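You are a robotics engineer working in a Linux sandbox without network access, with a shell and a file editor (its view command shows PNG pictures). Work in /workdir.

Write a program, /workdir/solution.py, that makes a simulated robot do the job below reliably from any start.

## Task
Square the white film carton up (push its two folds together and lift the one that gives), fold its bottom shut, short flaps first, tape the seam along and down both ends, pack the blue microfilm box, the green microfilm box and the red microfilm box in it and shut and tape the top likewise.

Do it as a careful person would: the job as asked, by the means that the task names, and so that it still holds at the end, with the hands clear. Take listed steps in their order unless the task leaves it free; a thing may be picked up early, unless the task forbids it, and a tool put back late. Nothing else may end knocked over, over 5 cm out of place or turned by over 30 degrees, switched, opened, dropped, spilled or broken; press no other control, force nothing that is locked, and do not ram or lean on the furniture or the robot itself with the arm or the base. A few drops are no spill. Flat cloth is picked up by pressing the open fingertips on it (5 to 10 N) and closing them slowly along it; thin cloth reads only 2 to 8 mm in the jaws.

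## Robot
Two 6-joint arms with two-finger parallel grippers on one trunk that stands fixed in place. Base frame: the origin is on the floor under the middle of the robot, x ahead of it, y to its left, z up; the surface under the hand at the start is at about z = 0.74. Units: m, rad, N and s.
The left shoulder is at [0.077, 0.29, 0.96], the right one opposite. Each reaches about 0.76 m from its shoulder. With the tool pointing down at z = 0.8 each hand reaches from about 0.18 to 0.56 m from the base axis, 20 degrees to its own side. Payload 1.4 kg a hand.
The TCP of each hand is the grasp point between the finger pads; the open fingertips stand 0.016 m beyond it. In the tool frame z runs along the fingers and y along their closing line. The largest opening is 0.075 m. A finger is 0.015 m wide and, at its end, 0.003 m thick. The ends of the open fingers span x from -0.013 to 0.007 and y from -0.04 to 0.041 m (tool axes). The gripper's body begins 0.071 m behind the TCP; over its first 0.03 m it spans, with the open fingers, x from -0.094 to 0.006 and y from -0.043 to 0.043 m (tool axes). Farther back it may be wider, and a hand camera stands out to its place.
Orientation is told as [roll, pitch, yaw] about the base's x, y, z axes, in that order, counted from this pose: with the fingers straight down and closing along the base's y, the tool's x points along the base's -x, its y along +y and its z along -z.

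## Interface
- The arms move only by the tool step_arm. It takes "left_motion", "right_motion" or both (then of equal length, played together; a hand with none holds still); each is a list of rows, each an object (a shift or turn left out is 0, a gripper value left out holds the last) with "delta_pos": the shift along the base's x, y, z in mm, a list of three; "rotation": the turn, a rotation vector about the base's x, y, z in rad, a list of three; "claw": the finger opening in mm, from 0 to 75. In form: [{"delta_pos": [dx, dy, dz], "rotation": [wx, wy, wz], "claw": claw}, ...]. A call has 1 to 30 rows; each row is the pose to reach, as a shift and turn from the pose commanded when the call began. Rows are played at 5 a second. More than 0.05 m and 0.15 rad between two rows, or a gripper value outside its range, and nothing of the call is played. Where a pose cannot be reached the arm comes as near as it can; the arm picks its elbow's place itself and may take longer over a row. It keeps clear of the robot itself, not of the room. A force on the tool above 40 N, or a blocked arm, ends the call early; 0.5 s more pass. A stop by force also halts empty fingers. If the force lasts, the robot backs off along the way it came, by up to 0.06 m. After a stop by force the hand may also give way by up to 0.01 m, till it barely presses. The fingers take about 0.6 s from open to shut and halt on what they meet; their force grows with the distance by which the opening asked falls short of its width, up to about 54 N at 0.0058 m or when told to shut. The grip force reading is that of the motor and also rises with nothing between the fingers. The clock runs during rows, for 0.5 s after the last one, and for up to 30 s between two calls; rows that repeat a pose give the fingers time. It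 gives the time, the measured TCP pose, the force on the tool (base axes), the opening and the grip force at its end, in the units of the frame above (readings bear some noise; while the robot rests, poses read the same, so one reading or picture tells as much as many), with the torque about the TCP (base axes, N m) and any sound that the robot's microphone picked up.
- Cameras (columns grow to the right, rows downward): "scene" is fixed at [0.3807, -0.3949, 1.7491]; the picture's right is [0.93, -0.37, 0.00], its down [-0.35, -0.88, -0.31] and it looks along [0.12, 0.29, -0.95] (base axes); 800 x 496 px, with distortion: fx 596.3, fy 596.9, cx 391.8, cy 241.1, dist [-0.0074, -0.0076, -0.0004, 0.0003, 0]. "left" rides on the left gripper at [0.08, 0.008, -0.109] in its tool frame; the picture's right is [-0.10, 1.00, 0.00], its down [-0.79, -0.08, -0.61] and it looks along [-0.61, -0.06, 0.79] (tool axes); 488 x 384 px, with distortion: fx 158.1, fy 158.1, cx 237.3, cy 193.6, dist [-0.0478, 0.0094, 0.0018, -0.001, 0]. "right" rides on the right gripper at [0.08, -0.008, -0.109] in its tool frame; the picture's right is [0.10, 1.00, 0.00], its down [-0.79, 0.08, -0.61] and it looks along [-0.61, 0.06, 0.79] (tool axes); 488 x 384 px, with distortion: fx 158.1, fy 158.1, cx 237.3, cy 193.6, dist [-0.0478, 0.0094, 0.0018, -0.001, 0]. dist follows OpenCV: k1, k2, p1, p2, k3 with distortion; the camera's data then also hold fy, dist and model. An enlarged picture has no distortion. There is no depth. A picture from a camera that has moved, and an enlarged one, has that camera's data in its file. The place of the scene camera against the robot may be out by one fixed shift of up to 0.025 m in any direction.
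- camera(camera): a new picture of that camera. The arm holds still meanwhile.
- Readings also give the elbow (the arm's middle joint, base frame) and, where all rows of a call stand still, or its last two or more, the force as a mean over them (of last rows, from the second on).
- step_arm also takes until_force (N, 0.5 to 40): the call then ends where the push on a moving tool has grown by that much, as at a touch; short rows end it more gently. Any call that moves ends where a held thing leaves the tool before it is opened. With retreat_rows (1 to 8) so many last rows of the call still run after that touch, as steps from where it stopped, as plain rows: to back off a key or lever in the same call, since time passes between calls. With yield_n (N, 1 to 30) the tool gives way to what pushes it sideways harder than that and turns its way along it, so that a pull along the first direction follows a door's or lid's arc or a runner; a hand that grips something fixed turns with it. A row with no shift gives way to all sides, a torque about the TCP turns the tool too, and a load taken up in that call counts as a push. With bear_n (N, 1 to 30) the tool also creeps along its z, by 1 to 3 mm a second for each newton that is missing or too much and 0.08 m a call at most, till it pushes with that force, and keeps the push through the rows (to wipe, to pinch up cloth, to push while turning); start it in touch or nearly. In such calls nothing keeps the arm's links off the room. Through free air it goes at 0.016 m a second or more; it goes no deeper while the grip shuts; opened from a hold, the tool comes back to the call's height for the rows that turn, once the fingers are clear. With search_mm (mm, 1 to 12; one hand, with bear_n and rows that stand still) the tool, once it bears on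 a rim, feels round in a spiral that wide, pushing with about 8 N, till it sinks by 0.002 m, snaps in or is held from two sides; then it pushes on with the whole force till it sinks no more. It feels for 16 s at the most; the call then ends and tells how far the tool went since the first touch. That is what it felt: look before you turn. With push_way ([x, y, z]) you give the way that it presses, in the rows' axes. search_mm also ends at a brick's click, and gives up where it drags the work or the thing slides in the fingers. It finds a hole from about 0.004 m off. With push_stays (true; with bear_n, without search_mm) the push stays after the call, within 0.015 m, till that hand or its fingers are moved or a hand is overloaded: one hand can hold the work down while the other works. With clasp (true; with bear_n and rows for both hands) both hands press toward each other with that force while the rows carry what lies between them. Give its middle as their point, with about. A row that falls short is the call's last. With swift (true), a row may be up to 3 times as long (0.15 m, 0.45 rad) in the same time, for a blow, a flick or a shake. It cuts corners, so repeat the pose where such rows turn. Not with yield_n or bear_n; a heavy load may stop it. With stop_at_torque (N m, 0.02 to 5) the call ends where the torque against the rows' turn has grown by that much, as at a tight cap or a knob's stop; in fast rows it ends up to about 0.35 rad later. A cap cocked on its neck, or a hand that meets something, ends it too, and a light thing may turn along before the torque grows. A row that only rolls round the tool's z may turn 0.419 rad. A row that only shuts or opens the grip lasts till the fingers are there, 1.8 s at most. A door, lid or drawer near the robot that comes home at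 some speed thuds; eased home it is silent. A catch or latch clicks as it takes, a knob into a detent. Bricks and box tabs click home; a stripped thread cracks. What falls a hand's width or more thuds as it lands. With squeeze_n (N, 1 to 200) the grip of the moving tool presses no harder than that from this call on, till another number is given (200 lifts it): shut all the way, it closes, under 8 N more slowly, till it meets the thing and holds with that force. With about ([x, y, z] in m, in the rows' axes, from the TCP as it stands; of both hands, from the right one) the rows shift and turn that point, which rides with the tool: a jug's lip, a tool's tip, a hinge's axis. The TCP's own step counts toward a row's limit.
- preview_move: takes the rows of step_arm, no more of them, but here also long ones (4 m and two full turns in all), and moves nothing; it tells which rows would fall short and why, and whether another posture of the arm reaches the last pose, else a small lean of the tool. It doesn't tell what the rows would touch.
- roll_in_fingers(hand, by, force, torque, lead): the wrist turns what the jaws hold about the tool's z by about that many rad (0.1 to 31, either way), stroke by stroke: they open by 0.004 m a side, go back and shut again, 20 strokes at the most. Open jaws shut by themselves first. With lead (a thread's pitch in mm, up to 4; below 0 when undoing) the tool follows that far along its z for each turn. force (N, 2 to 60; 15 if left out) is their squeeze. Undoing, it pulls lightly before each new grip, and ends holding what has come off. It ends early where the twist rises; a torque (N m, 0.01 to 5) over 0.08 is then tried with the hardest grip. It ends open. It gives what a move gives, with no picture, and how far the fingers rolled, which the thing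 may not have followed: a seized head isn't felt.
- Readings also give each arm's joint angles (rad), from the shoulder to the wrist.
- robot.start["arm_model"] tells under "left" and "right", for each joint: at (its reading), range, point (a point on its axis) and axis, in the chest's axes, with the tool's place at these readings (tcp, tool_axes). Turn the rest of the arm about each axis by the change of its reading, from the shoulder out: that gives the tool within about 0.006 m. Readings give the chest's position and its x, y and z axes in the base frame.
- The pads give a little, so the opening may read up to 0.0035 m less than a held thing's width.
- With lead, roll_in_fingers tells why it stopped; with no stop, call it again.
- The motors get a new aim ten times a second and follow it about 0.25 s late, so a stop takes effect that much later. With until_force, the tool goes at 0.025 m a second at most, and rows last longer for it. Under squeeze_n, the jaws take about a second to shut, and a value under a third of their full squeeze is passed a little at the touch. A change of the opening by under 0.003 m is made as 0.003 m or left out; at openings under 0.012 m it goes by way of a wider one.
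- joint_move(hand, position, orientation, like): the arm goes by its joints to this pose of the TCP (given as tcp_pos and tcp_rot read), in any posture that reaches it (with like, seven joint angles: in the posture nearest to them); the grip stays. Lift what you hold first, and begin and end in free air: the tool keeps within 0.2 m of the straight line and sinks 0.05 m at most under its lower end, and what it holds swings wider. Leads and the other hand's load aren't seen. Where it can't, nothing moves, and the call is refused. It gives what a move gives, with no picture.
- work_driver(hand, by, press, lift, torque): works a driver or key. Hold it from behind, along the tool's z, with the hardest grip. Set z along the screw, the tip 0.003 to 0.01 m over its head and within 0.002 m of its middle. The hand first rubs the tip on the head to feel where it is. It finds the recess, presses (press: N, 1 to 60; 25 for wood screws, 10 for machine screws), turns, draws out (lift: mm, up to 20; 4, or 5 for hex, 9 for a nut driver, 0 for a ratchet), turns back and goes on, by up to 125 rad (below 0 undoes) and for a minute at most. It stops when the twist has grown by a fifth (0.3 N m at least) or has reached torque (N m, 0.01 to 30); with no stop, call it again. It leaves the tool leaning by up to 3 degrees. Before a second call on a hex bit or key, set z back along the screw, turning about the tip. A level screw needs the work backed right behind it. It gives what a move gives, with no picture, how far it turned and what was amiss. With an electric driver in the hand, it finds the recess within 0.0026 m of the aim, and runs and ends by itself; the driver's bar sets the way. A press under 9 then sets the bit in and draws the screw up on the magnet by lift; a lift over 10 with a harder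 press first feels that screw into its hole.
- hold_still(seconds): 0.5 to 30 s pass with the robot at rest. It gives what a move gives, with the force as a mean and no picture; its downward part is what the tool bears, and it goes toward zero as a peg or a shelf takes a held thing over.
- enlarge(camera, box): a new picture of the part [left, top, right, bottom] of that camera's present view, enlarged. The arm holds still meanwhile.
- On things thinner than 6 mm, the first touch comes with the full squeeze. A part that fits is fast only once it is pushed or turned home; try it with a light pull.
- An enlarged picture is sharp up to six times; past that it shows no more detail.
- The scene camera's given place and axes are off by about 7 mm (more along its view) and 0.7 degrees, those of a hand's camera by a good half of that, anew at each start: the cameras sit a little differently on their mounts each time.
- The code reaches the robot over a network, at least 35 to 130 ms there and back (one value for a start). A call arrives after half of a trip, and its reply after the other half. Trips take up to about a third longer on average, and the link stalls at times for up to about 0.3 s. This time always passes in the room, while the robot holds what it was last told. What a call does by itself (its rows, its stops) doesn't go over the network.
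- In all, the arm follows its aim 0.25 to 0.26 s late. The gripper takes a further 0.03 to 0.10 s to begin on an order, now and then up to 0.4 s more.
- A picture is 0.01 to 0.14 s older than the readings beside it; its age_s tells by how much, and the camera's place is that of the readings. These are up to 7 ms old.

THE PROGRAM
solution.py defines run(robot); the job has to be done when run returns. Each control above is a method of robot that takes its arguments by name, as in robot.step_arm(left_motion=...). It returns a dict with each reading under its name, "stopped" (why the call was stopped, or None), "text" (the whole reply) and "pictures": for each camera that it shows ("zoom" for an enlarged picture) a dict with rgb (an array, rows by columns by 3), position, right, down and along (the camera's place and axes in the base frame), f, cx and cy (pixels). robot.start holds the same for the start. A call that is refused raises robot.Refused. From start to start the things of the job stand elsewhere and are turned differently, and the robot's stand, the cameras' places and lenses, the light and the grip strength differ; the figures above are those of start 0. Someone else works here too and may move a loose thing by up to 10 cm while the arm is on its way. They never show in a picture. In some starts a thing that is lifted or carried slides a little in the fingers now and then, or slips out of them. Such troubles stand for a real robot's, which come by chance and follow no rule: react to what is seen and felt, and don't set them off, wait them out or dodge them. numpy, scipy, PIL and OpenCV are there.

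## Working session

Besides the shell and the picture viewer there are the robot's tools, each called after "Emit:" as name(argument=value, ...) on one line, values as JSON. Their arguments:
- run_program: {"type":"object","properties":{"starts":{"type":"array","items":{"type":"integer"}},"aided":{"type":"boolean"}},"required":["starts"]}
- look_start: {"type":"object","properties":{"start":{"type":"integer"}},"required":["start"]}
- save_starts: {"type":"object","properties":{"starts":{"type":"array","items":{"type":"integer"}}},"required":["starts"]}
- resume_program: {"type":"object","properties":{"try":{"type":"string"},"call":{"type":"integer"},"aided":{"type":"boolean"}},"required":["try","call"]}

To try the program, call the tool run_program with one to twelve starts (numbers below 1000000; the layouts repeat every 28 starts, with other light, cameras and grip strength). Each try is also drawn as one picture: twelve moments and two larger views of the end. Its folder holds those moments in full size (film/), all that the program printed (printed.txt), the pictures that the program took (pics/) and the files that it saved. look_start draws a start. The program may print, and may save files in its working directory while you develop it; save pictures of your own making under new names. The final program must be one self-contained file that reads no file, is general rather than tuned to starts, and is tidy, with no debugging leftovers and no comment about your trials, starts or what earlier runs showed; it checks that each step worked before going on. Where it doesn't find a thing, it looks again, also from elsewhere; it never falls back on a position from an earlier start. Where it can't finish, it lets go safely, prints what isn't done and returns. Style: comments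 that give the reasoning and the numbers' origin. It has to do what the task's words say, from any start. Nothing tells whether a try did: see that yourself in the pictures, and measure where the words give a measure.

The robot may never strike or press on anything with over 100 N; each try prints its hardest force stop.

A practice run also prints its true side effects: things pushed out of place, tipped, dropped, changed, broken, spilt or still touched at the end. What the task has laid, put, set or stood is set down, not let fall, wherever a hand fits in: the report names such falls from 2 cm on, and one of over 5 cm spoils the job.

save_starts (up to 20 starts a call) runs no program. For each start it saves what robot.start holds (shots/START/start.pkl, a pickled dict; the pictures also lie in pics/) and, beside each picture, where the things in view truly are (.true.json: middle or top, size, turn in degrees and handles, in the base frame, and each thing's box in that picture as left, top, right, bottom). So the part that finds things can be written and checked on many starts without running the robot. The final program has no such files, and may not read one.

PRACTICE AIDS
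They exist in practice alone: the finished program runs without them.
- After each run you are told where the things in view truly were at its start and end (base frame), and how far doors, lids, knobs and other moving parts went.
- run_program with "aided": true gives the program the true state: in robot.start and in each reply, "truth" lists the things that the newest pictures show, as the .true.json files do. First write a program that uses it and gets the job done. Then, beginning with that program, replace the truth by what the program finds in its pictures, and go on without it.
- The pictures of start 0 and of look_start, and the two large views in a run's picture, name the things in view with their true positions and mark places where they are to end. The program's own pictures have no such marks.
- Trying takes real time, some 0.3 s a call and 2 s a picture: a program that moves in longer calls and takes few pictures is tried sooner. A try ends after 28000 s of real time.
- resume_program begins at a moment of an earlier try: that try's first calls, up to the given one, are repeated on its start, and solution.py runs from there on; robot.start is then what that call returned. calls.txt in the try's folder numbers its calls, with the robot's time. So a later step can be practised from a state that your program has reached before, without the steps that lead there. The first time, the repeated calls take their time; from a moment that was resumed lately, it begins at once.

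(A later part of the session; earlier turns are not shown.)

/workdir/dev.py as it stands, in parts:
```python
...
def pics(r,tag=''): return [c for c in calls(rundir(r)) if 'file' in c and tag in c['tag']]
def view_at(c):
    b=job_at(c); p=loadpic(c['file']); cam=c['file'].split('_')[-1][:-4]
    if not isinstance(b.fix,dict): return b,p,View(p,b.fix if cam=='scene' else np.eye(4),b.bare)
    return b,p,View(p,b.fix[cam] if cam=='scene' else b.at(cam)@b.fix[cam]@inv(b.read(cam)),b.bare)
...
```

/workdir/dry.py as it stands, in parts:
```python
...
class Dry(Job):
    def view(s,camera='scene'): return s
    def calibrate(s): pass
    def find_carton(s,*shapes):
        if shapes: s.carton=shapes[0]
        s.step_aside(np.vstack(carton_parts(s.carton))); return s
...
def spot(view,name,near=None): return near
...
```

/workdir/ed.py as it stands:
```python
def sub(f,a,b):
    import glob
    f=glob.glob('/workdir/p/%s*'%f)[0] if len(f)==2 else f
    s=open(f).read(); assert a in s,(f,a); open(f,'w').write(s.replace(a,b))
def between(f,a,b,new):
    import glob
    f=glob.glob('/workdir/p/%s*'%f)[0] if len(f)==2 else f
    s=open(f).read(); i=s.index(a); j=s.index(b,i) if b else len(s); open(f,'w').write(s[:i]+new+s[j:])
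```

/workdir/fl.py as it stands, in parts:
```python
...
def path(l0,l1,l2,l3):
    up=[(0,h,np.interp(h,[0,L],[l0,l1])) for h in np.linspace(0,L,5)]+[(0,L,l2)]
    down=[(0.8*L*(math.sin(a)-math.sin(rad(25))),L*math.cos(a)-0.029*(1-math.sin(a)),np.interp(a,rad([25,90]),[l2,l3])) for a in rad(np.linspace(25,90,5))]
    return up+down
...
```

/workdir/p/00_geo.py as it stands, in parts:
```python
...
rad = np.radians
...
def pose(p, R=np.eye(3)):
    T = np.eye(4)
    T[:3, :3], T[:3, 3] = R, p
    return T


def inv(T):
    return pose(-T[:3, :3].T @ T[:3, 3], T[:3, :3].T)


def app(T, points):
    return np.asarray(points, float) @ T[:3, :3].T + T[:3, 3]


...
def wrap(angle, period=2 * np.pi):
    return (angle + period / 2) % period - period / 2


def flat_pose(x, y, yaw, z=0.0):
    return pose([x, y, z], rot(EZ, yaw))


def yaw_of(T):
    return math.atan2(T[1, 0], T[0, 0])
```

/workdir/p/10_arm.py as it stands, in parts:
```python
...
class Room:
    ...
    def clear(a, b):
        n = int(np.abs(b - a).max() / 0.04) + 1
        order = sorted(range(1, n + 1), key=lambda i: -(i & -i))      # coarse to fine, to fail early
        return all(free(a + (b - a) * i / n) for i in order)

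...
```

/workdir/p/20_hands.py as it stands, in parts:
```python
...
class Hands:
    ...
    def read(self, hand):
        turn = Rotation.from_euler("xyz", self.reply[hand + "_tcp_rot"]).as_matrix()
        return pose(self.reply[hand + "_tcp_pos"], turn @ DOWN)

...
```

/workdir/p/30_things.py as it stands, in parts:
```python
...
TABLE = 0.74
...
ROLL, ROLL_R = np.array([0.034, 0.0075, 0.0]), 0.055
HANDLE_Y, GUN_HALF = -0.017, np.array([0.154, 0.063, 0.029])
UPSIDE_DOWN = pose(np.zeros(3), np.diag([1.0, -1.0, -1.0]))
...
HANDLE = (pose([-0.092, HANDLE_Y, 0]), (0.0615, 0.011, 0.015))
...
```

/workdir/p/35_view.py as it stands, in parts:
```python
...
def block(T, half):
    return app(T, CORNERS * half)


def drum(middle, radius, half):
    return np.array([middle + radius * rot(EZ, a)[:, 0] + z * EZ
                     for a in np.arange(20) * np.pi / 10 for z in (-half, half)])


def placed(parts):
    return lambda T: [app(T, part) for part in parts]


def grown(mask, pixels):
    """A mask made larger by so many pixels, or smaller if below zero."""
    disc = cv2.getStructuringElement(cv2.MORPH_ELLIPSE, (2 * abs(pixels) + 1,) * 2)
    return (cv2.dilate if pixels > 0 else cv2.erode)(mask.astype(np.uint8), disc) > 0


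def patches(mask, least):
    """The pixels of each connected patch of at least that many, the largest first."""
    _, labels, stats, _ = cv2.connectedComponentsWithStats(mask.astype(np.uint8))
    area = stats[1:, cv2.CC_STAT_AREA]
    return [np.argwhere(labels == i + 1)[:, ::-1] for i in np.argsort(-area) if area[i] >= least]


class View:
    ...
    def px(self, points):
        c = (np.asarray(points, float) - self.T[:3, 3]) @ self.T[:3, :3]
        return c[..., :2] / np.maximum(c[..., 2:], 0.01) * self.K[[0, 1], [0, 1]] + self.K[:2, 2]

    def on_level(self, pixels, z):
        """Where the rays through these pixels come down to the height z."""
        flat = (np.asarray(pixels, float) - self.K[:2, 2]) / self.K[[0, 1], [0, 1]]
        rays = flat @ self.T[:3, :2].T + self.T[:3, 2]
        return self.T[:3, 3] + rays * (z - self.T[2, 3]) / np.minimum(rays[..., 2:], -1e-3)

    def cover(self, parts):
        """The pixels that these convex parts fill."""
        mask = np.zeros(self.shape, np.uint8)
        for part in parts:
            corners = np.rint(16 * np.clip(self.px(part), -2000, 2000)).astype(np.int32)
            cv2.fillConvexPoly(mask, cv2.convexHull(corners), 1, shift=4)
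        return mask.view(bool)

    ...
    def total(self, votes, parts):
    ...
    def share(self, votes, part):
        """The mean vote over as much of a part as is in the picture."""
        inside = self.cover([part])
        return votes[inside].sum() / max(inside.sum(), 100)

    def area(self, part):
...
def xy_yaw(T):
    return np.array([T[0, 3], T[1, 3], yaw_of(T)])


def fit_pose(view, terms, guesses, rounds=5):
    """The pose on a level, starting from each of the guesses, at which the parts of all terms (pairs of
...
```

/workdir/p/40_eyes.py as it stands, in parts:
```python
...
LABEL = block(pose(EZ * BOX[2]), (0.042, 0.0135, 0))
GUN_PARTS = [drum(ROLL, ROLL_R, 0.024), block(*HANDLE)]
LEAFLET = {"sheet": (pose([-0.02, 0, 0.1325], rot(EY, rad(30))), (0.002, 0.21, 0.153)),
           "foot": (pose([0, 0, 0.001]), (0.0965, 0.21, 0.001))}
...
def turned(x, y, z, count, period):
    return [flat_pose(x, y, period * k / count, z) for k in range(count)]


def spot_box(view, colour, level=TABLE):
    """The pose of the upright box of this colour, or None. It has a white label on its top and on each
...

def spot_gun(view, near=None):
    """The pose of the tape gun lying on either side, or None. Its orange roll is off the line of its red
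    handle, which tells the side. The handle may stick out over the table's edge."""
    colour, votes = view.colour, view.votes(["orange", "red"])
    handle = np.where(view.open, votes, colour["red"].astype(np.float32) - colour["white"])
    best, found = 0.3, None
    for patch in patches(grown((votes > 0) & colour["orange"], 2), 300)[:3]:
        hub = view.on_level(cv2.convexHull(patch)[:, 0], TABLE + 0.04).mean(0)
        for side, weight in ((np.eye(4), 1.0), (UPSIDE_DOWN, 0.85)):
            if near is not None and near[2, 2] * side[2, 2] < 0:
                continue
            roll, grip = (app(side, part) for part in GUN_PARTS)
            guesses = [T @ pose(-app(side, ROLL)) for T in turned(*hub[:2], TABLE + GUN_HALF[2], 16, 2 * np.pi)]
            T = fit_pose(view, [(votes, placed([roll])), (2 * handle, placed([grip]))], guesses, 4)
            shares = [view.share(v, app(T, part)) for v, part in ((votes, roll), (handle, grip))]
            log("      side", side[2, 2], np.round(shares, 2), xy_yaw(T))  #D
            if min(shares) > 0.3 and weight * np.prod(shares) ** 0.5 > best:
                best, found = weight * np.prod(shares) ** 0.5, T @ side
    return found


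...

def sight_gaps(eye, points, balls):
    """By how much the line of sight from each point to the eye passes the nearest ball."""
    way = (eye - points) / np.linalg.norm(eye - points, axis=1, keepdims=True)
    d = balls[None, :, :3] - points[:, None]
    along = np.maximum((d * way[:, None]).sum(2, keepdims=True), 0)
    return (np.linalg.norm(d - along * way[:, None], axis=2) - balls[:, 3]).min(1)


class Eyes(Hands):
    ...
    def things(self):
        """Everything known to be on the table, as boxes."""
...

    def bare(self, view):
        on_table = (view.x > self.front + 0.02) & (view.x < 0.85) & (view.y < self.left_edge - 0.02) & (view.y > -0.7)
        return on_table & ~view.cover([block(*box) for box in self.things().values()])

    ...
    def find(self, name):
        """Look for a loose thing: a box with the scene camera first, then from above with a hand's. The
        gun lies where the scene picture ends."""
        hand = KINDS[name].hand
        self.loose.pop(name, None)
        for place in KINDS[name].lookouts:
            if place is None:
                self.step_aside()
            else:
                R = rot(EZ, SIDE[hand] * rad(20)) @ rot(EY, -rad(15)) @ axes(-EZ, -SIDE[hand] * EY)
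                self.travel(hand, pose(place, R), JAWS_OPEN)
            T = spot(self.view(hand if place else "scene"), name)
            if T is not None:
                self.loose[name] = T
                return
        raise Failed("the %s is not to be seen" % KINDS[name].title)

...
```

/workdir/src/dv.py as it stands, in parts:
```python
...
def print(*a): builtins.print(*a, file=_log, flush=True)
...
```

View /workdir/v/a.jpg

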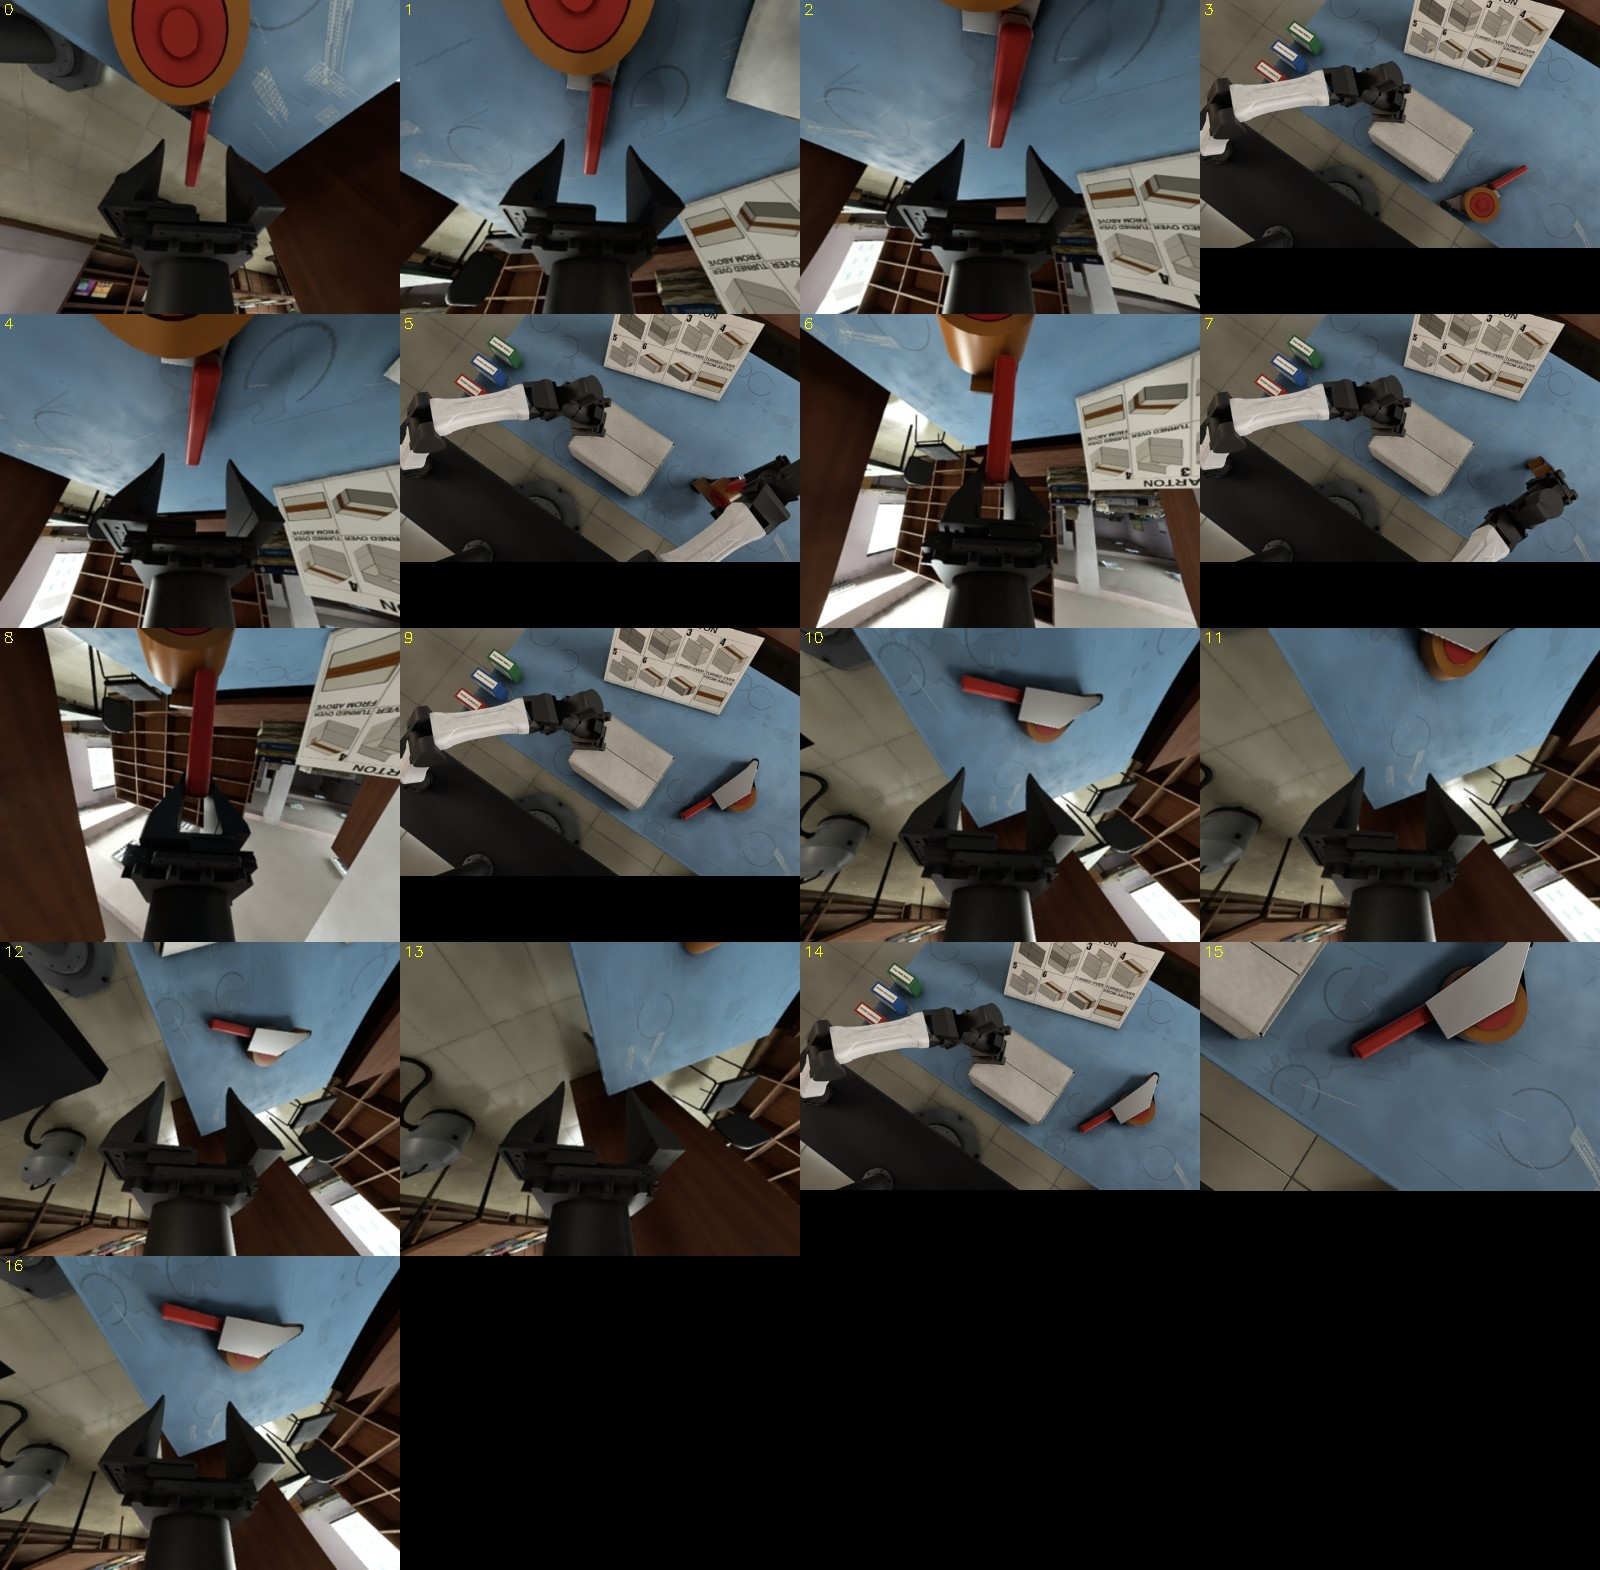

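```bash
cd /workdir && cat > /tmp/a.py <<'EOF'
exec(open('/workdir/dev.py').read())
C=pics('091')
for i in (10,16,14):
    c=C[i]; b,p,v=view_at(c); t=c['truth']['red tape gun']
    T=flat_pose(0.556,-0.503,rad(-27),0.769)@UPSIDE_DOWN
    u=v.px(app(T,[0.03,-0.015,-0.027])).astype(int)
    n,lab=cv2.connectedComponents(grown(grown(v.colour['white'],-2),2).astype(np.uint8))
    P=np.argwhere(lab==lab[u[1],u[0]])[:,::-1]
    h=cv2.approxPolyDP(cv2.convexHull(P),2.5,True)[:,0]
    print(i,lab[u[1],u[0]],(1e3*app(inv(T),v.on_level(h,0.769+0.027))[:,:2]).round().tolist())
EOF
python3 /tmp/a.py; grep -n "spot(" p/*.py
```

```text
10 2 [[141.0, -58.0], [144.0, -50.0], [72.0, 21.0], [-40.0, 21.0], [-41.0, -34.0], [111.0, -60.0]]
16 3 [[146.0, -57.0], [148.0, -50.0], [69.0, 23.0], [-41.0, 22.0], [-40.0, -36.0], [128.0, -59.0]]
14 13 [[146.0, -57.0], [68.0, 16.0], [-21.0, 21.0], [-42.0, 14.0], [-41.0, -40.0], [135.0, -66.0]]
p/40_eyes.py:73:def spot(view, name, near=None):
p/40_eyes.py:279:            T = spot(self.view(hand if place else "scene"), name)
p/50_carry.py:48:            seen = spot(self.view(hand), name, before)
p/50_carry.py:91:        seen = spot(self.view(hand), name, T)
p/60_job.py:33:        seen = {colour: spot(view, colour) for colour in COLOURS}
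```

```bash
cd /workdir && cat > /tmp/e.py <<'EOF'
import sys; sys.path.insert(0,'/workdir')
from ed import *
sub('40','''GUN_PARTS = [drum(ROLL, ROLL_R, 0.024), block(*HANDLE)]
''','''# For either side on which the gun may lie: its pose, and the shape and colours of what shows of its head.
GUN_SIDES = [(np.eye(4), drum(ROLL, ROLL_R, 0.024), ["orange", "red"]),
             (UPSIDE_DOWN, np.array([(x, y, -0.027) for x, y in ((0.146, -0.055), (0.07, 0.02), (-0.04, 0.02), (-0.04, -0.036))]),
              ["white"])]
''')
between('40','def spot_gun(view','def sight_gaps','''def spot_gun(view, others, near=None):
    """The pose of the tape gun, or None. Its red handle may stick out over the table's edge. At the end of
    that shows the roll with its red hub or, if the gun is upside down, a grey plate."""
    colour, hidden, grip = view.colour, view.cover(others), block(*HANDLE)
    handle = (colour["red"].astype(np.float32) - (colour["table"] | colour["white"] & ~view.open)) * ~hidden
    spots = [view.on_level(patch, TABLE + 0.04).mean(0)[:2] for patch in patches(grown(handle > 0, -1), 60)]
    spots = [p for p in spots if 0.05 < p[0] < 0.95 and -1.0 < p[1] < 0.5][:3]
    best, found = 0.3, None
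    for side, head, colours in GUN_SIDES:
        guesses = [T @ side @ pose(-part) for p in spots for part in (ROLL, grip.mean(0))
                   for T in turned(*p, TABLE + GUN_HALF[2], 16, 2 * np.pi)]
        if not guesses or near is not None and near[2, 2] * side[2, 2] < 0:
            continue
        votes = view.votes(colours, hidden)
        guesses.sort(key=lambda T: -view.total(votes, [app(T, head)]) - 2 * view.total(handle, [app(T, grip)]))
        T = fit_pose(view, [(votes, placed([app(side, head)])), (2 * handle, placed([app(side, grip)]))], guesses[:12], 4) @ side
        shares = view.share(votes, app(T, head)), view.share(handle, app(T, grip))
        log("      side", side[2, 2], np.round(shares, 2), xy_yaw(T))  #D
        if min(shares) > best:
            best, found = min(shares), T
    return found


''')
sub('35','''        """The mean vote over as much of a part as is in the picture."""
        inside = self.cover([part])
        return votes[inside].sum() / max(inside.sum(), 100)
''','''        """The mean vote over as much of a part as is in the picture; a half if next to none is."""
        inside = self.cover([part])
        return (votes[inside].sum() + 15) / (inside.sum() + 30)
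''')
sub('40','''    def bare(self, view):''','''    def spot(self, name, camera, near=None):
        """The pose of a loose thing in a new picture, or None. A box is the same turned round, so it is told
        as near to `near`."""
        view = self.view(camera)
        if name == "gun":
            return spot_gun(view, [block(*box) for key, box in self.things().items() if not key.startswith(name)], near)
        T = spot_box(view, name)
        if T is not None and near is not None and np.dot(T[:3, 0], near[:3, 0]) < 0:
            return T @ flat_pose(0, 0, np.pi)
        return T

    def bare(self, view):''')
sub('40','''spot(self.view(hand if place else "scene"), name)''','''self.spot(name, hand if place else "scene")''')
sub('40','''        """Look for a loose thing: a box with the scene camera first, then from above with a hand's. The
        gun lies where the scene picture ends."""''','''        """Look for a loose thing with the scene camera, then from above with a hand's."""''')
sub('50','spot(self.view(hand), name, before)','self.spot(name, hand, before)')
sub('50','spot(self.view(hand), name, T)','self.spot(name, hand, T)')
sub('60','{colour: spot(view, colour) for','{colour: spot_box(view, colour) for')
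sub('dry.py','    def calibrate(s): pass\n','    def calibrate(s): pass\n    def spot(s,name,camera,near=None): return near\n')
EOF
python3 /tmp/e.py; cat > tg.py <<'EOF'
exec(open('/workdir/dev.py').read())
LOG=[]
def log(*a): LOG.append(a)
for r in sys.argv[1:]:
    seen=set()
    for c in pics(r):
        cam=c['file'].split('_')[-1][:-4]
        if cam not in ('right','scene') or c['tag']=='finding the things' and c['t']<100: continue
        t=[x for x in c['reply']['truth'] if 'gun' in x['name']]
        B=pickle.loads(c['belief'])
        t=t[0] if t else None; key=(cam,t and tuple(np.round(t['centre'],2)),tuple(np.round(c['reply']['right_tcp_pos'],1)) if t else c['tag'])
        if 'right' in B['held'] or key in seen or cam=='scene' and t and sum(k[:2]==key[:2] for k in seen)>1: continue
        seen.add(key)
        try: b,p,v=view_at(c)
        except Failed: continue
        LOG.clear(); t0=time.time(); T=spot_gun(v,[block(*x) for k,x in b.things().items() if not k.startswith('gun')])
        if not t:
            if T is not None: print(r[-3:],cam,'%.0f'%c['t'],'FALSE',xy_yaw(T),T[2,2],[l[2].tolist() for l in LOG])
            continue
        print(r[-3:],cam,'%.0f'%c['t'],t['yaw'],t['tilt'],'->',None if T is None else ((1e3*(T[:2,3]-t['centre'][:2])).round().tolist(),round(np.degrees(wrap(yaw_of(T)-rad(t['yaw'])))),round(T[2,2])),[l[2].tolist() for l in LOG],'%.1fs'%(time.time()-t0))
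EOF
OMP_NUM_THREADS=1 python3 tg.py 091 088_start114 088_start102 > /tmp/o1 & OMP_NUM_THREADS=1 python3 tg.py 088_start105 088_start101 088_start103 > /tmp/o2; wait; cat /tmp/o1 /tmp/o2
```

```text
091 right 548 29.0 0 -> ([3.0, 4.0], 2, 1) [[0.99, 0.85], [0.02, 0.9]] 0.2s
091 right 564 154.0 0 -> ([2.0, 5.0], 1, 1) [[0.97, 0.9], [0.5, 0.77]] 0.2s
091 scene 570 154.0 0 -> ([1.0, 8.0], 0, 1) [[0.9, 0.88], [0.74, -0.07]] 0.2s
091 scene 607 FALSE [ 0.558 -0.5   -0.453] -1.0 [[0.24, 0.42], [0.99, 0.83]]
091 right 612 -26.0 175 -> ([2.0, 4.0], -1, -1) [[0.15, 0.48], [0.99, 0.9]] 0.2s
091 right 614 -26.0 175 -> ([12.0, 7.0], -32, 1) [[0.75, 0.5], [0.5, 0.46]] 0.1s
091 right 617 -26.0 176 -> ([1.0, 6.0], -2, -1) [[-0.02, 0.51], [0.98, 0.86]] 0.2s
091 right 619 -27.0 175 -> None [] 0.0s
091 scene 619 -27.0 175 -> ([5.0, 6.0], 0, -1) [[0.22, 0.45], [0.99, 0.84]] 0.2s
091 right 622 -27.0 176 -> ([3.0, 3.0], 0, -1) [[0.09, 0.47], [0.96, 0.9]] 0.2s
114 scene 102 -17.0 0 -> ([18.0, 1.0], 0, 1) [[0.72, 0.84], [-0.08, 0.84]] 0.2s
114 right 102 -17.0 0 -> ([10.0, -8.0], -2, 1) [[0.41, 0.8], [-0.04, 0.62]] 0.2s
114 scene 106 FALSE [ 0.614 -0.622 -0.303] 1.0 [[0.72, 0.84], [-0.08, 0.84]]
114 right 106 FALSE [ 0.481  0.125 -2.749] -1.0 [[0.4, 0.19], [0.5, 0.6]]
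114 right 131 -17.0 0 -> ([9.0, 5.0], 0, 1) [[0.58, 0.77], [0.05, 0.73]] 0.1s
114 right 135 -17.0 0 -> ([13.0, 1.0], -3, 1) [[0.8, 0.87], [-0.19, 0.82]] 0.2s
114 right 151 29.0 0 -> ([16.0, 4.0], -3, 1) [[0.65, 0.87], [0.0, 0.94]] 0.2s
114 scene 225 29.0 0 -> ([3.0, 15.0], -11, 1) [[0.92, 0.5], [0.5, 0.8]] 0.1s
114 scene 236 29.0 0 -> ([4.0, 15.0], -11, 1) [[0.92, 0.5], [0.45, 0.78]] 0.1s
114 scene 402 FALSE [ 0.35  -0.667  0.313] 1.0 [[0.93, 0.5], [0.15, 0.73]]
114 right 551 29.0 0 -> ([8.0, 6.0], 3, 1) [[0.81, 0.35], [0.02, 0.78]] 0.1s
114 right 553 29.0 0 -> ([3.0, 7.0], 2, 1) [[0.6, 0.85], [0.03, 0.86]] 0.1s
114 right 556 29.0 0 -> None [[0.87, 0.03], [0.01, 0.57]] 0.1s
102 scene 101 FALSE [ 0.475 -0.578  0.18 ] 1.0 [[0.85, 0.86], [-0.08, 0.85]]
102 scene 110 10.0 0 -> None [[0.01, 0.12], [0.0, 0.29]] 0.2s
102 right 110 10.0 0 -> ([48.0, -6.0], 124, 1) [[0.68, 0.6], [0.23, 0.27]] 0.1s
102 scene 125 10.0 0 -> ([-0.0, 23.0], 1, 1) [[0.86, 0.86], [-0.05, 0.87]] 0.2s
102 right 141 10.0 0 -> ([-6.0, -5.0], 0, 1) [[0.71, 0.76], [0.01, 0.76]] 0.1s
102 right 147 10.0 0 -> ([-14.0, -14.0], -4, 1) [[0.77, 0.89], [-0.05, 0.81]] 0.2s
102 right 160 31.0 0 -> ([-13.0, -8.0], -3, 1) [[0.74, 0.91], [0.0, 0.9]] 0.2s
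102 scene 238 31.0 0 -> None [[0.87, 0.15], [-0.05, 0.61]] 0.1s
102 scene 248 31.0 0 -> ([-17.0, -3.0], 1, 1) [[0.61, 0.92], [0.57, 0.58]] 0.1s
102 scene 379 FALSE [ 0.36  -0.666  0.535] 1.0 [[0.88, 0.9], [0.01, 0.91]]
102 scene 692 FALSE [ 0.364 -0.666  0.563] 1.0 [[0.9, 0.91], [0.01, 0.9]]
102 scene 865 FALSE [ 0.364 -0.667  0.563] 1.0 [[0.89, 0.9], [0.01, 0.9]]
102 right 1074 35.0 0 -> ([-9.0, -13.0], -3, 1) [[0.5, 0.96], [0.5, 0.96]] 0.2s
102 right 1077 35.0 0 -> ([-12.0, -7.0], 0, 1) [[0.8, 0.8], [-0.0, 0.78]] 0.1s
102 scene 1081 35.0 0 -> None [[0.86, 0.17], [0.24, 0.64]] 0.1s
102 right 1085 35.0 0 -> ([-17.0, -3.0], 1, 1) [[0.78, 0.93], [-0.03, 0.93]] 0.2s
102 right 1098 31.0 0 -> ([-12.0, -10.0], -4, 1) [[0.7, 0.88], [0.0, 0.91]] 0.2s
102 right 1106 31.0 0 -> ([-12.0, -6.0], 3, 1) [[0.87, 0.47], [0.01, 0.75]] 0.2s
102 scene 1154 120.0 0 -> ([-16.0, -9.0], -1, 1) [[0.81, 0.75], [-0.17, 0.45]] 0.1s
102 right 1158 120.0 0 -> ([-16.0, -7.0], 0, 1) [[0.81, 0.67], [-0.32, 0.39]] 0.2s
102 scene 1158 120.0 0 -> ([-17.0, -8.0], -1, 1) [[0.78, 0.75], [-0.05, 0.71]] 0.2s
102 right 1164 120.0 0 -> ([-17.0, -4.0], -1, 1) [[0.8, 0.64], [-0.2, 0.75]] 0.1s
105 scene 102 FALSE [ 0.375 -0.593  0.383] 1.0 [[0.85, 0.87], [-0.12, 0.86]]
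105 scene 106 21.0 0 -> ([-21.0, 18.0], 1, 1) [[0.85, 0.87], [-0.12, 0.87]] 0.1s
105 right 106 21.0 0 -> ([2.0, -2.0], 2, 1) [[0.94, 0.76], [-0.08, 0.74]] 0.2s
105 scene 123 21.0 0 -> ([-21.0, 18.0], 1, 1) [[0.85, 0.87], [-0.13, 0.86]] 0.1s
105 right 123 21.0 0 -> ([156.0, 683.0], 29, 1) [[0.41, 0.52], [0.19, 0.95]] 0.1s
105 right 137 21.0 0 -> ([14.0, -14.0], 42, 1) [[0.69, 0.5], [0.5, 0.79]] 0.1s
105 right 160 21.0 0 -> None [[0.88, 0.28], [-0.0, 0.72]] 0.1s
105 right 166 21.0 0 -> ([-8.0, 3.0], 2, 1) [[0.86, 0.94], [-0.09, 0.94]] 0.1s
105 right 180 29.0 0 -> ([-3.0, -3.0], -3, 1) [[0.81, 0.91], [-0.14, 0.93]] 0.2s
105 scene 248 FALSE [ 0.367 -0.663  0.513] 1.0 [[0.86, 0.89], [-0.28, 0.76]]
105 scene 259 29.0 0 -> ([-1.0, 3.0], 0, 1) [[0.86, 0.9], [-0.29, 0.78]] 0.1s
105 scene 282 29.0 0 -> ([-1.0, 4.0], 0, 1) [[0.86, 0.39], [0.01, 0.67]] 0.1s
105 scene 364 FALSE [ 0.367 -0.663  0.503] 1.0 [[0.87, 0.89], [-0.28, 0.77]]
105 scene 402 FALSE [ 0.367 -0.663  0.513] 1.0 [[0.86, 0.89], [-0.28, 0.78]]
105 scene 566 FALSE [ 0.385 -0.664  0.685] 1.0 [[0.49, 0.89], [0.86, 0.33]]
105 right 570 38.0 0 -> ([-6.0, 0.0], -1, 1) [[0.91, 0.72], [0.09, 0.7]] 0.1s
105 right 573 38.0 0 -> ([-6.0, 1.0], 1, 1) [[1.0, 0.91], [-0.2, 0.89]] 0.1s
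105 right 705 39.0 0 -> ([-7.0, -1.0], 1, 1) [[1.0, 0.92], [-0.76, 0.93]] 0.1s
105 scene 713 39.0 0 -> ([-4.0, 4.0], 1, 1) [[0.45, 0.89], [0.88, 0.3]] 0.1s
105 right 858 40.0 0 -> ([-7.0, -2.0], 0, 1) [[0.99, 0.94], [-0.42, 0.96]] 0.1s
105 scene 867 40.0 0 -> ([-3.0, 2.0], 0, 1) [[0.37, 0.89], [0.86, 0.21]] 0.1s
105 right 872 40.0 0 -> ([-10.0, 3.0], 2, 1) [[0.83, 0.94], [-0.04, 0.86]] 0.2s
101 scene 106 -2.0 0 -> ([13.0, -10.0], 2, 1) [[0.88, 0.87], [-0.12, 0.88]] 0.1s
101 right 106 -2.0 0 -> ([4.0, 3.0], 4, 1) [[0.58, 0.72], [0.03, 0.7]] 0.2s
101 scene 111 -2.0 0 -> ([16.0, -12.0], 1, 1) [[0.5, 0.9], [0.7, 0.27]] 0.1s
101 right 111 -2.0 0 -> None [[0.33, 0.19], [0.0, 0.38]] 0.1s
101 right 116 -2.0 0 -> None [[0.26, 0.6], [0.13, 0.78]] 0.2s
101 right 138 -2.0 0 -> ([12.0, -2.0], 1, 1) [[0.92, 0.9], [0.5, 0.94]] 0.1s
101 right 142 -2.0 0 -> ([11.0, 2.0], 2, 1) [[0.82, 0.9], [-0.12, 0.9]] 0.2s
101 right 157 29.0 0 -> ([10.0, -4.0], -1, 1) [[0.79, 0.88], [0.0, 0.88]] 0.2s
101 scene 217 29.0 0 -> None [[0.82, -0.0], [0.0, 0.63]] 0.1s
101 scene 227 FALSE [ 0.361 -0.666  0.543] 1.0 [[0.88, 0.94], [0.05, 0.89]]
101 scene 248 29.0 0 -> None [[0.84, -0.06], [0.01, 0.56]] 0.1s
101 scene 359 FALSE [ 0.363 -0.668  0.515] 1.0 [[0.88, 0.95], [0.06, 0.89]]
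101 scene 680 FALSE [ 0.364 -0.668  0.533] 1.0 [[0.88, 0.94], [0.01, 0.95]]
101 scene 766 FALSE [ 0.362 -0.674  0.493] 1.0 [[0.34, 0.93], [0.01, 0.95]]
101 scene 857 FALSE [ 0.363 -0.668  0.543] 1.0 [[0.88, 0.95], [0.04, 0.89]]
103 scene 102 28.0 0 -> ([-4.0, 32.0], 3, 1) [[0.91, 0.88], [-0.22, 0.68]] 0.2s
103 right 102 28.0 0 -> None [] 0.0s
103 scene 107 FALSE [ 0.493 -0.531  0.513] 1.0 [[0.91, 0.88], [-0.21, 0.68]]
103 right 128 28.0 0 -> ([-8.0, 3.0], 4, 1) [[0.78, 0.86], [0.01, 0.83]] 0.1s
103 right 135 28.0 0 -> ([-2.0, -4.0], -2, 1) [[0.75, 0.93], [-0.2, 0.93]] 0.2s
103 right 149 30.0 0 -> ([-4.0, -3.0], -2, 1) [[0.78, 0.91], [0.0, 0.94]] 0.2s
103 right 157 30.0 0 -> ([-6.0, -2.0], 2, 1) [[0.9, 0.42], [0.01, 0.76]] 0.1s
103 scene 231 30.0 0 -> None [] 0.0s
103 scene 240 30.0 0 -> None [] 0.0s
103 right 651 32.0 0 -> ([-12.0, -4.0], 2, 1) [[1.0, 0.83], [-0.79, 0.89]] 0.2s
103 scene 658 32.0 0 -> None [] 0.0s
103 scene 843 35.0 0 -> None [] 0.0s
103 right 1410 29.0 0 -> ([-1.0, -5.0], -3, 1) [[0.74, 0.89], [-0.04, 0.89]] 0.2s
```

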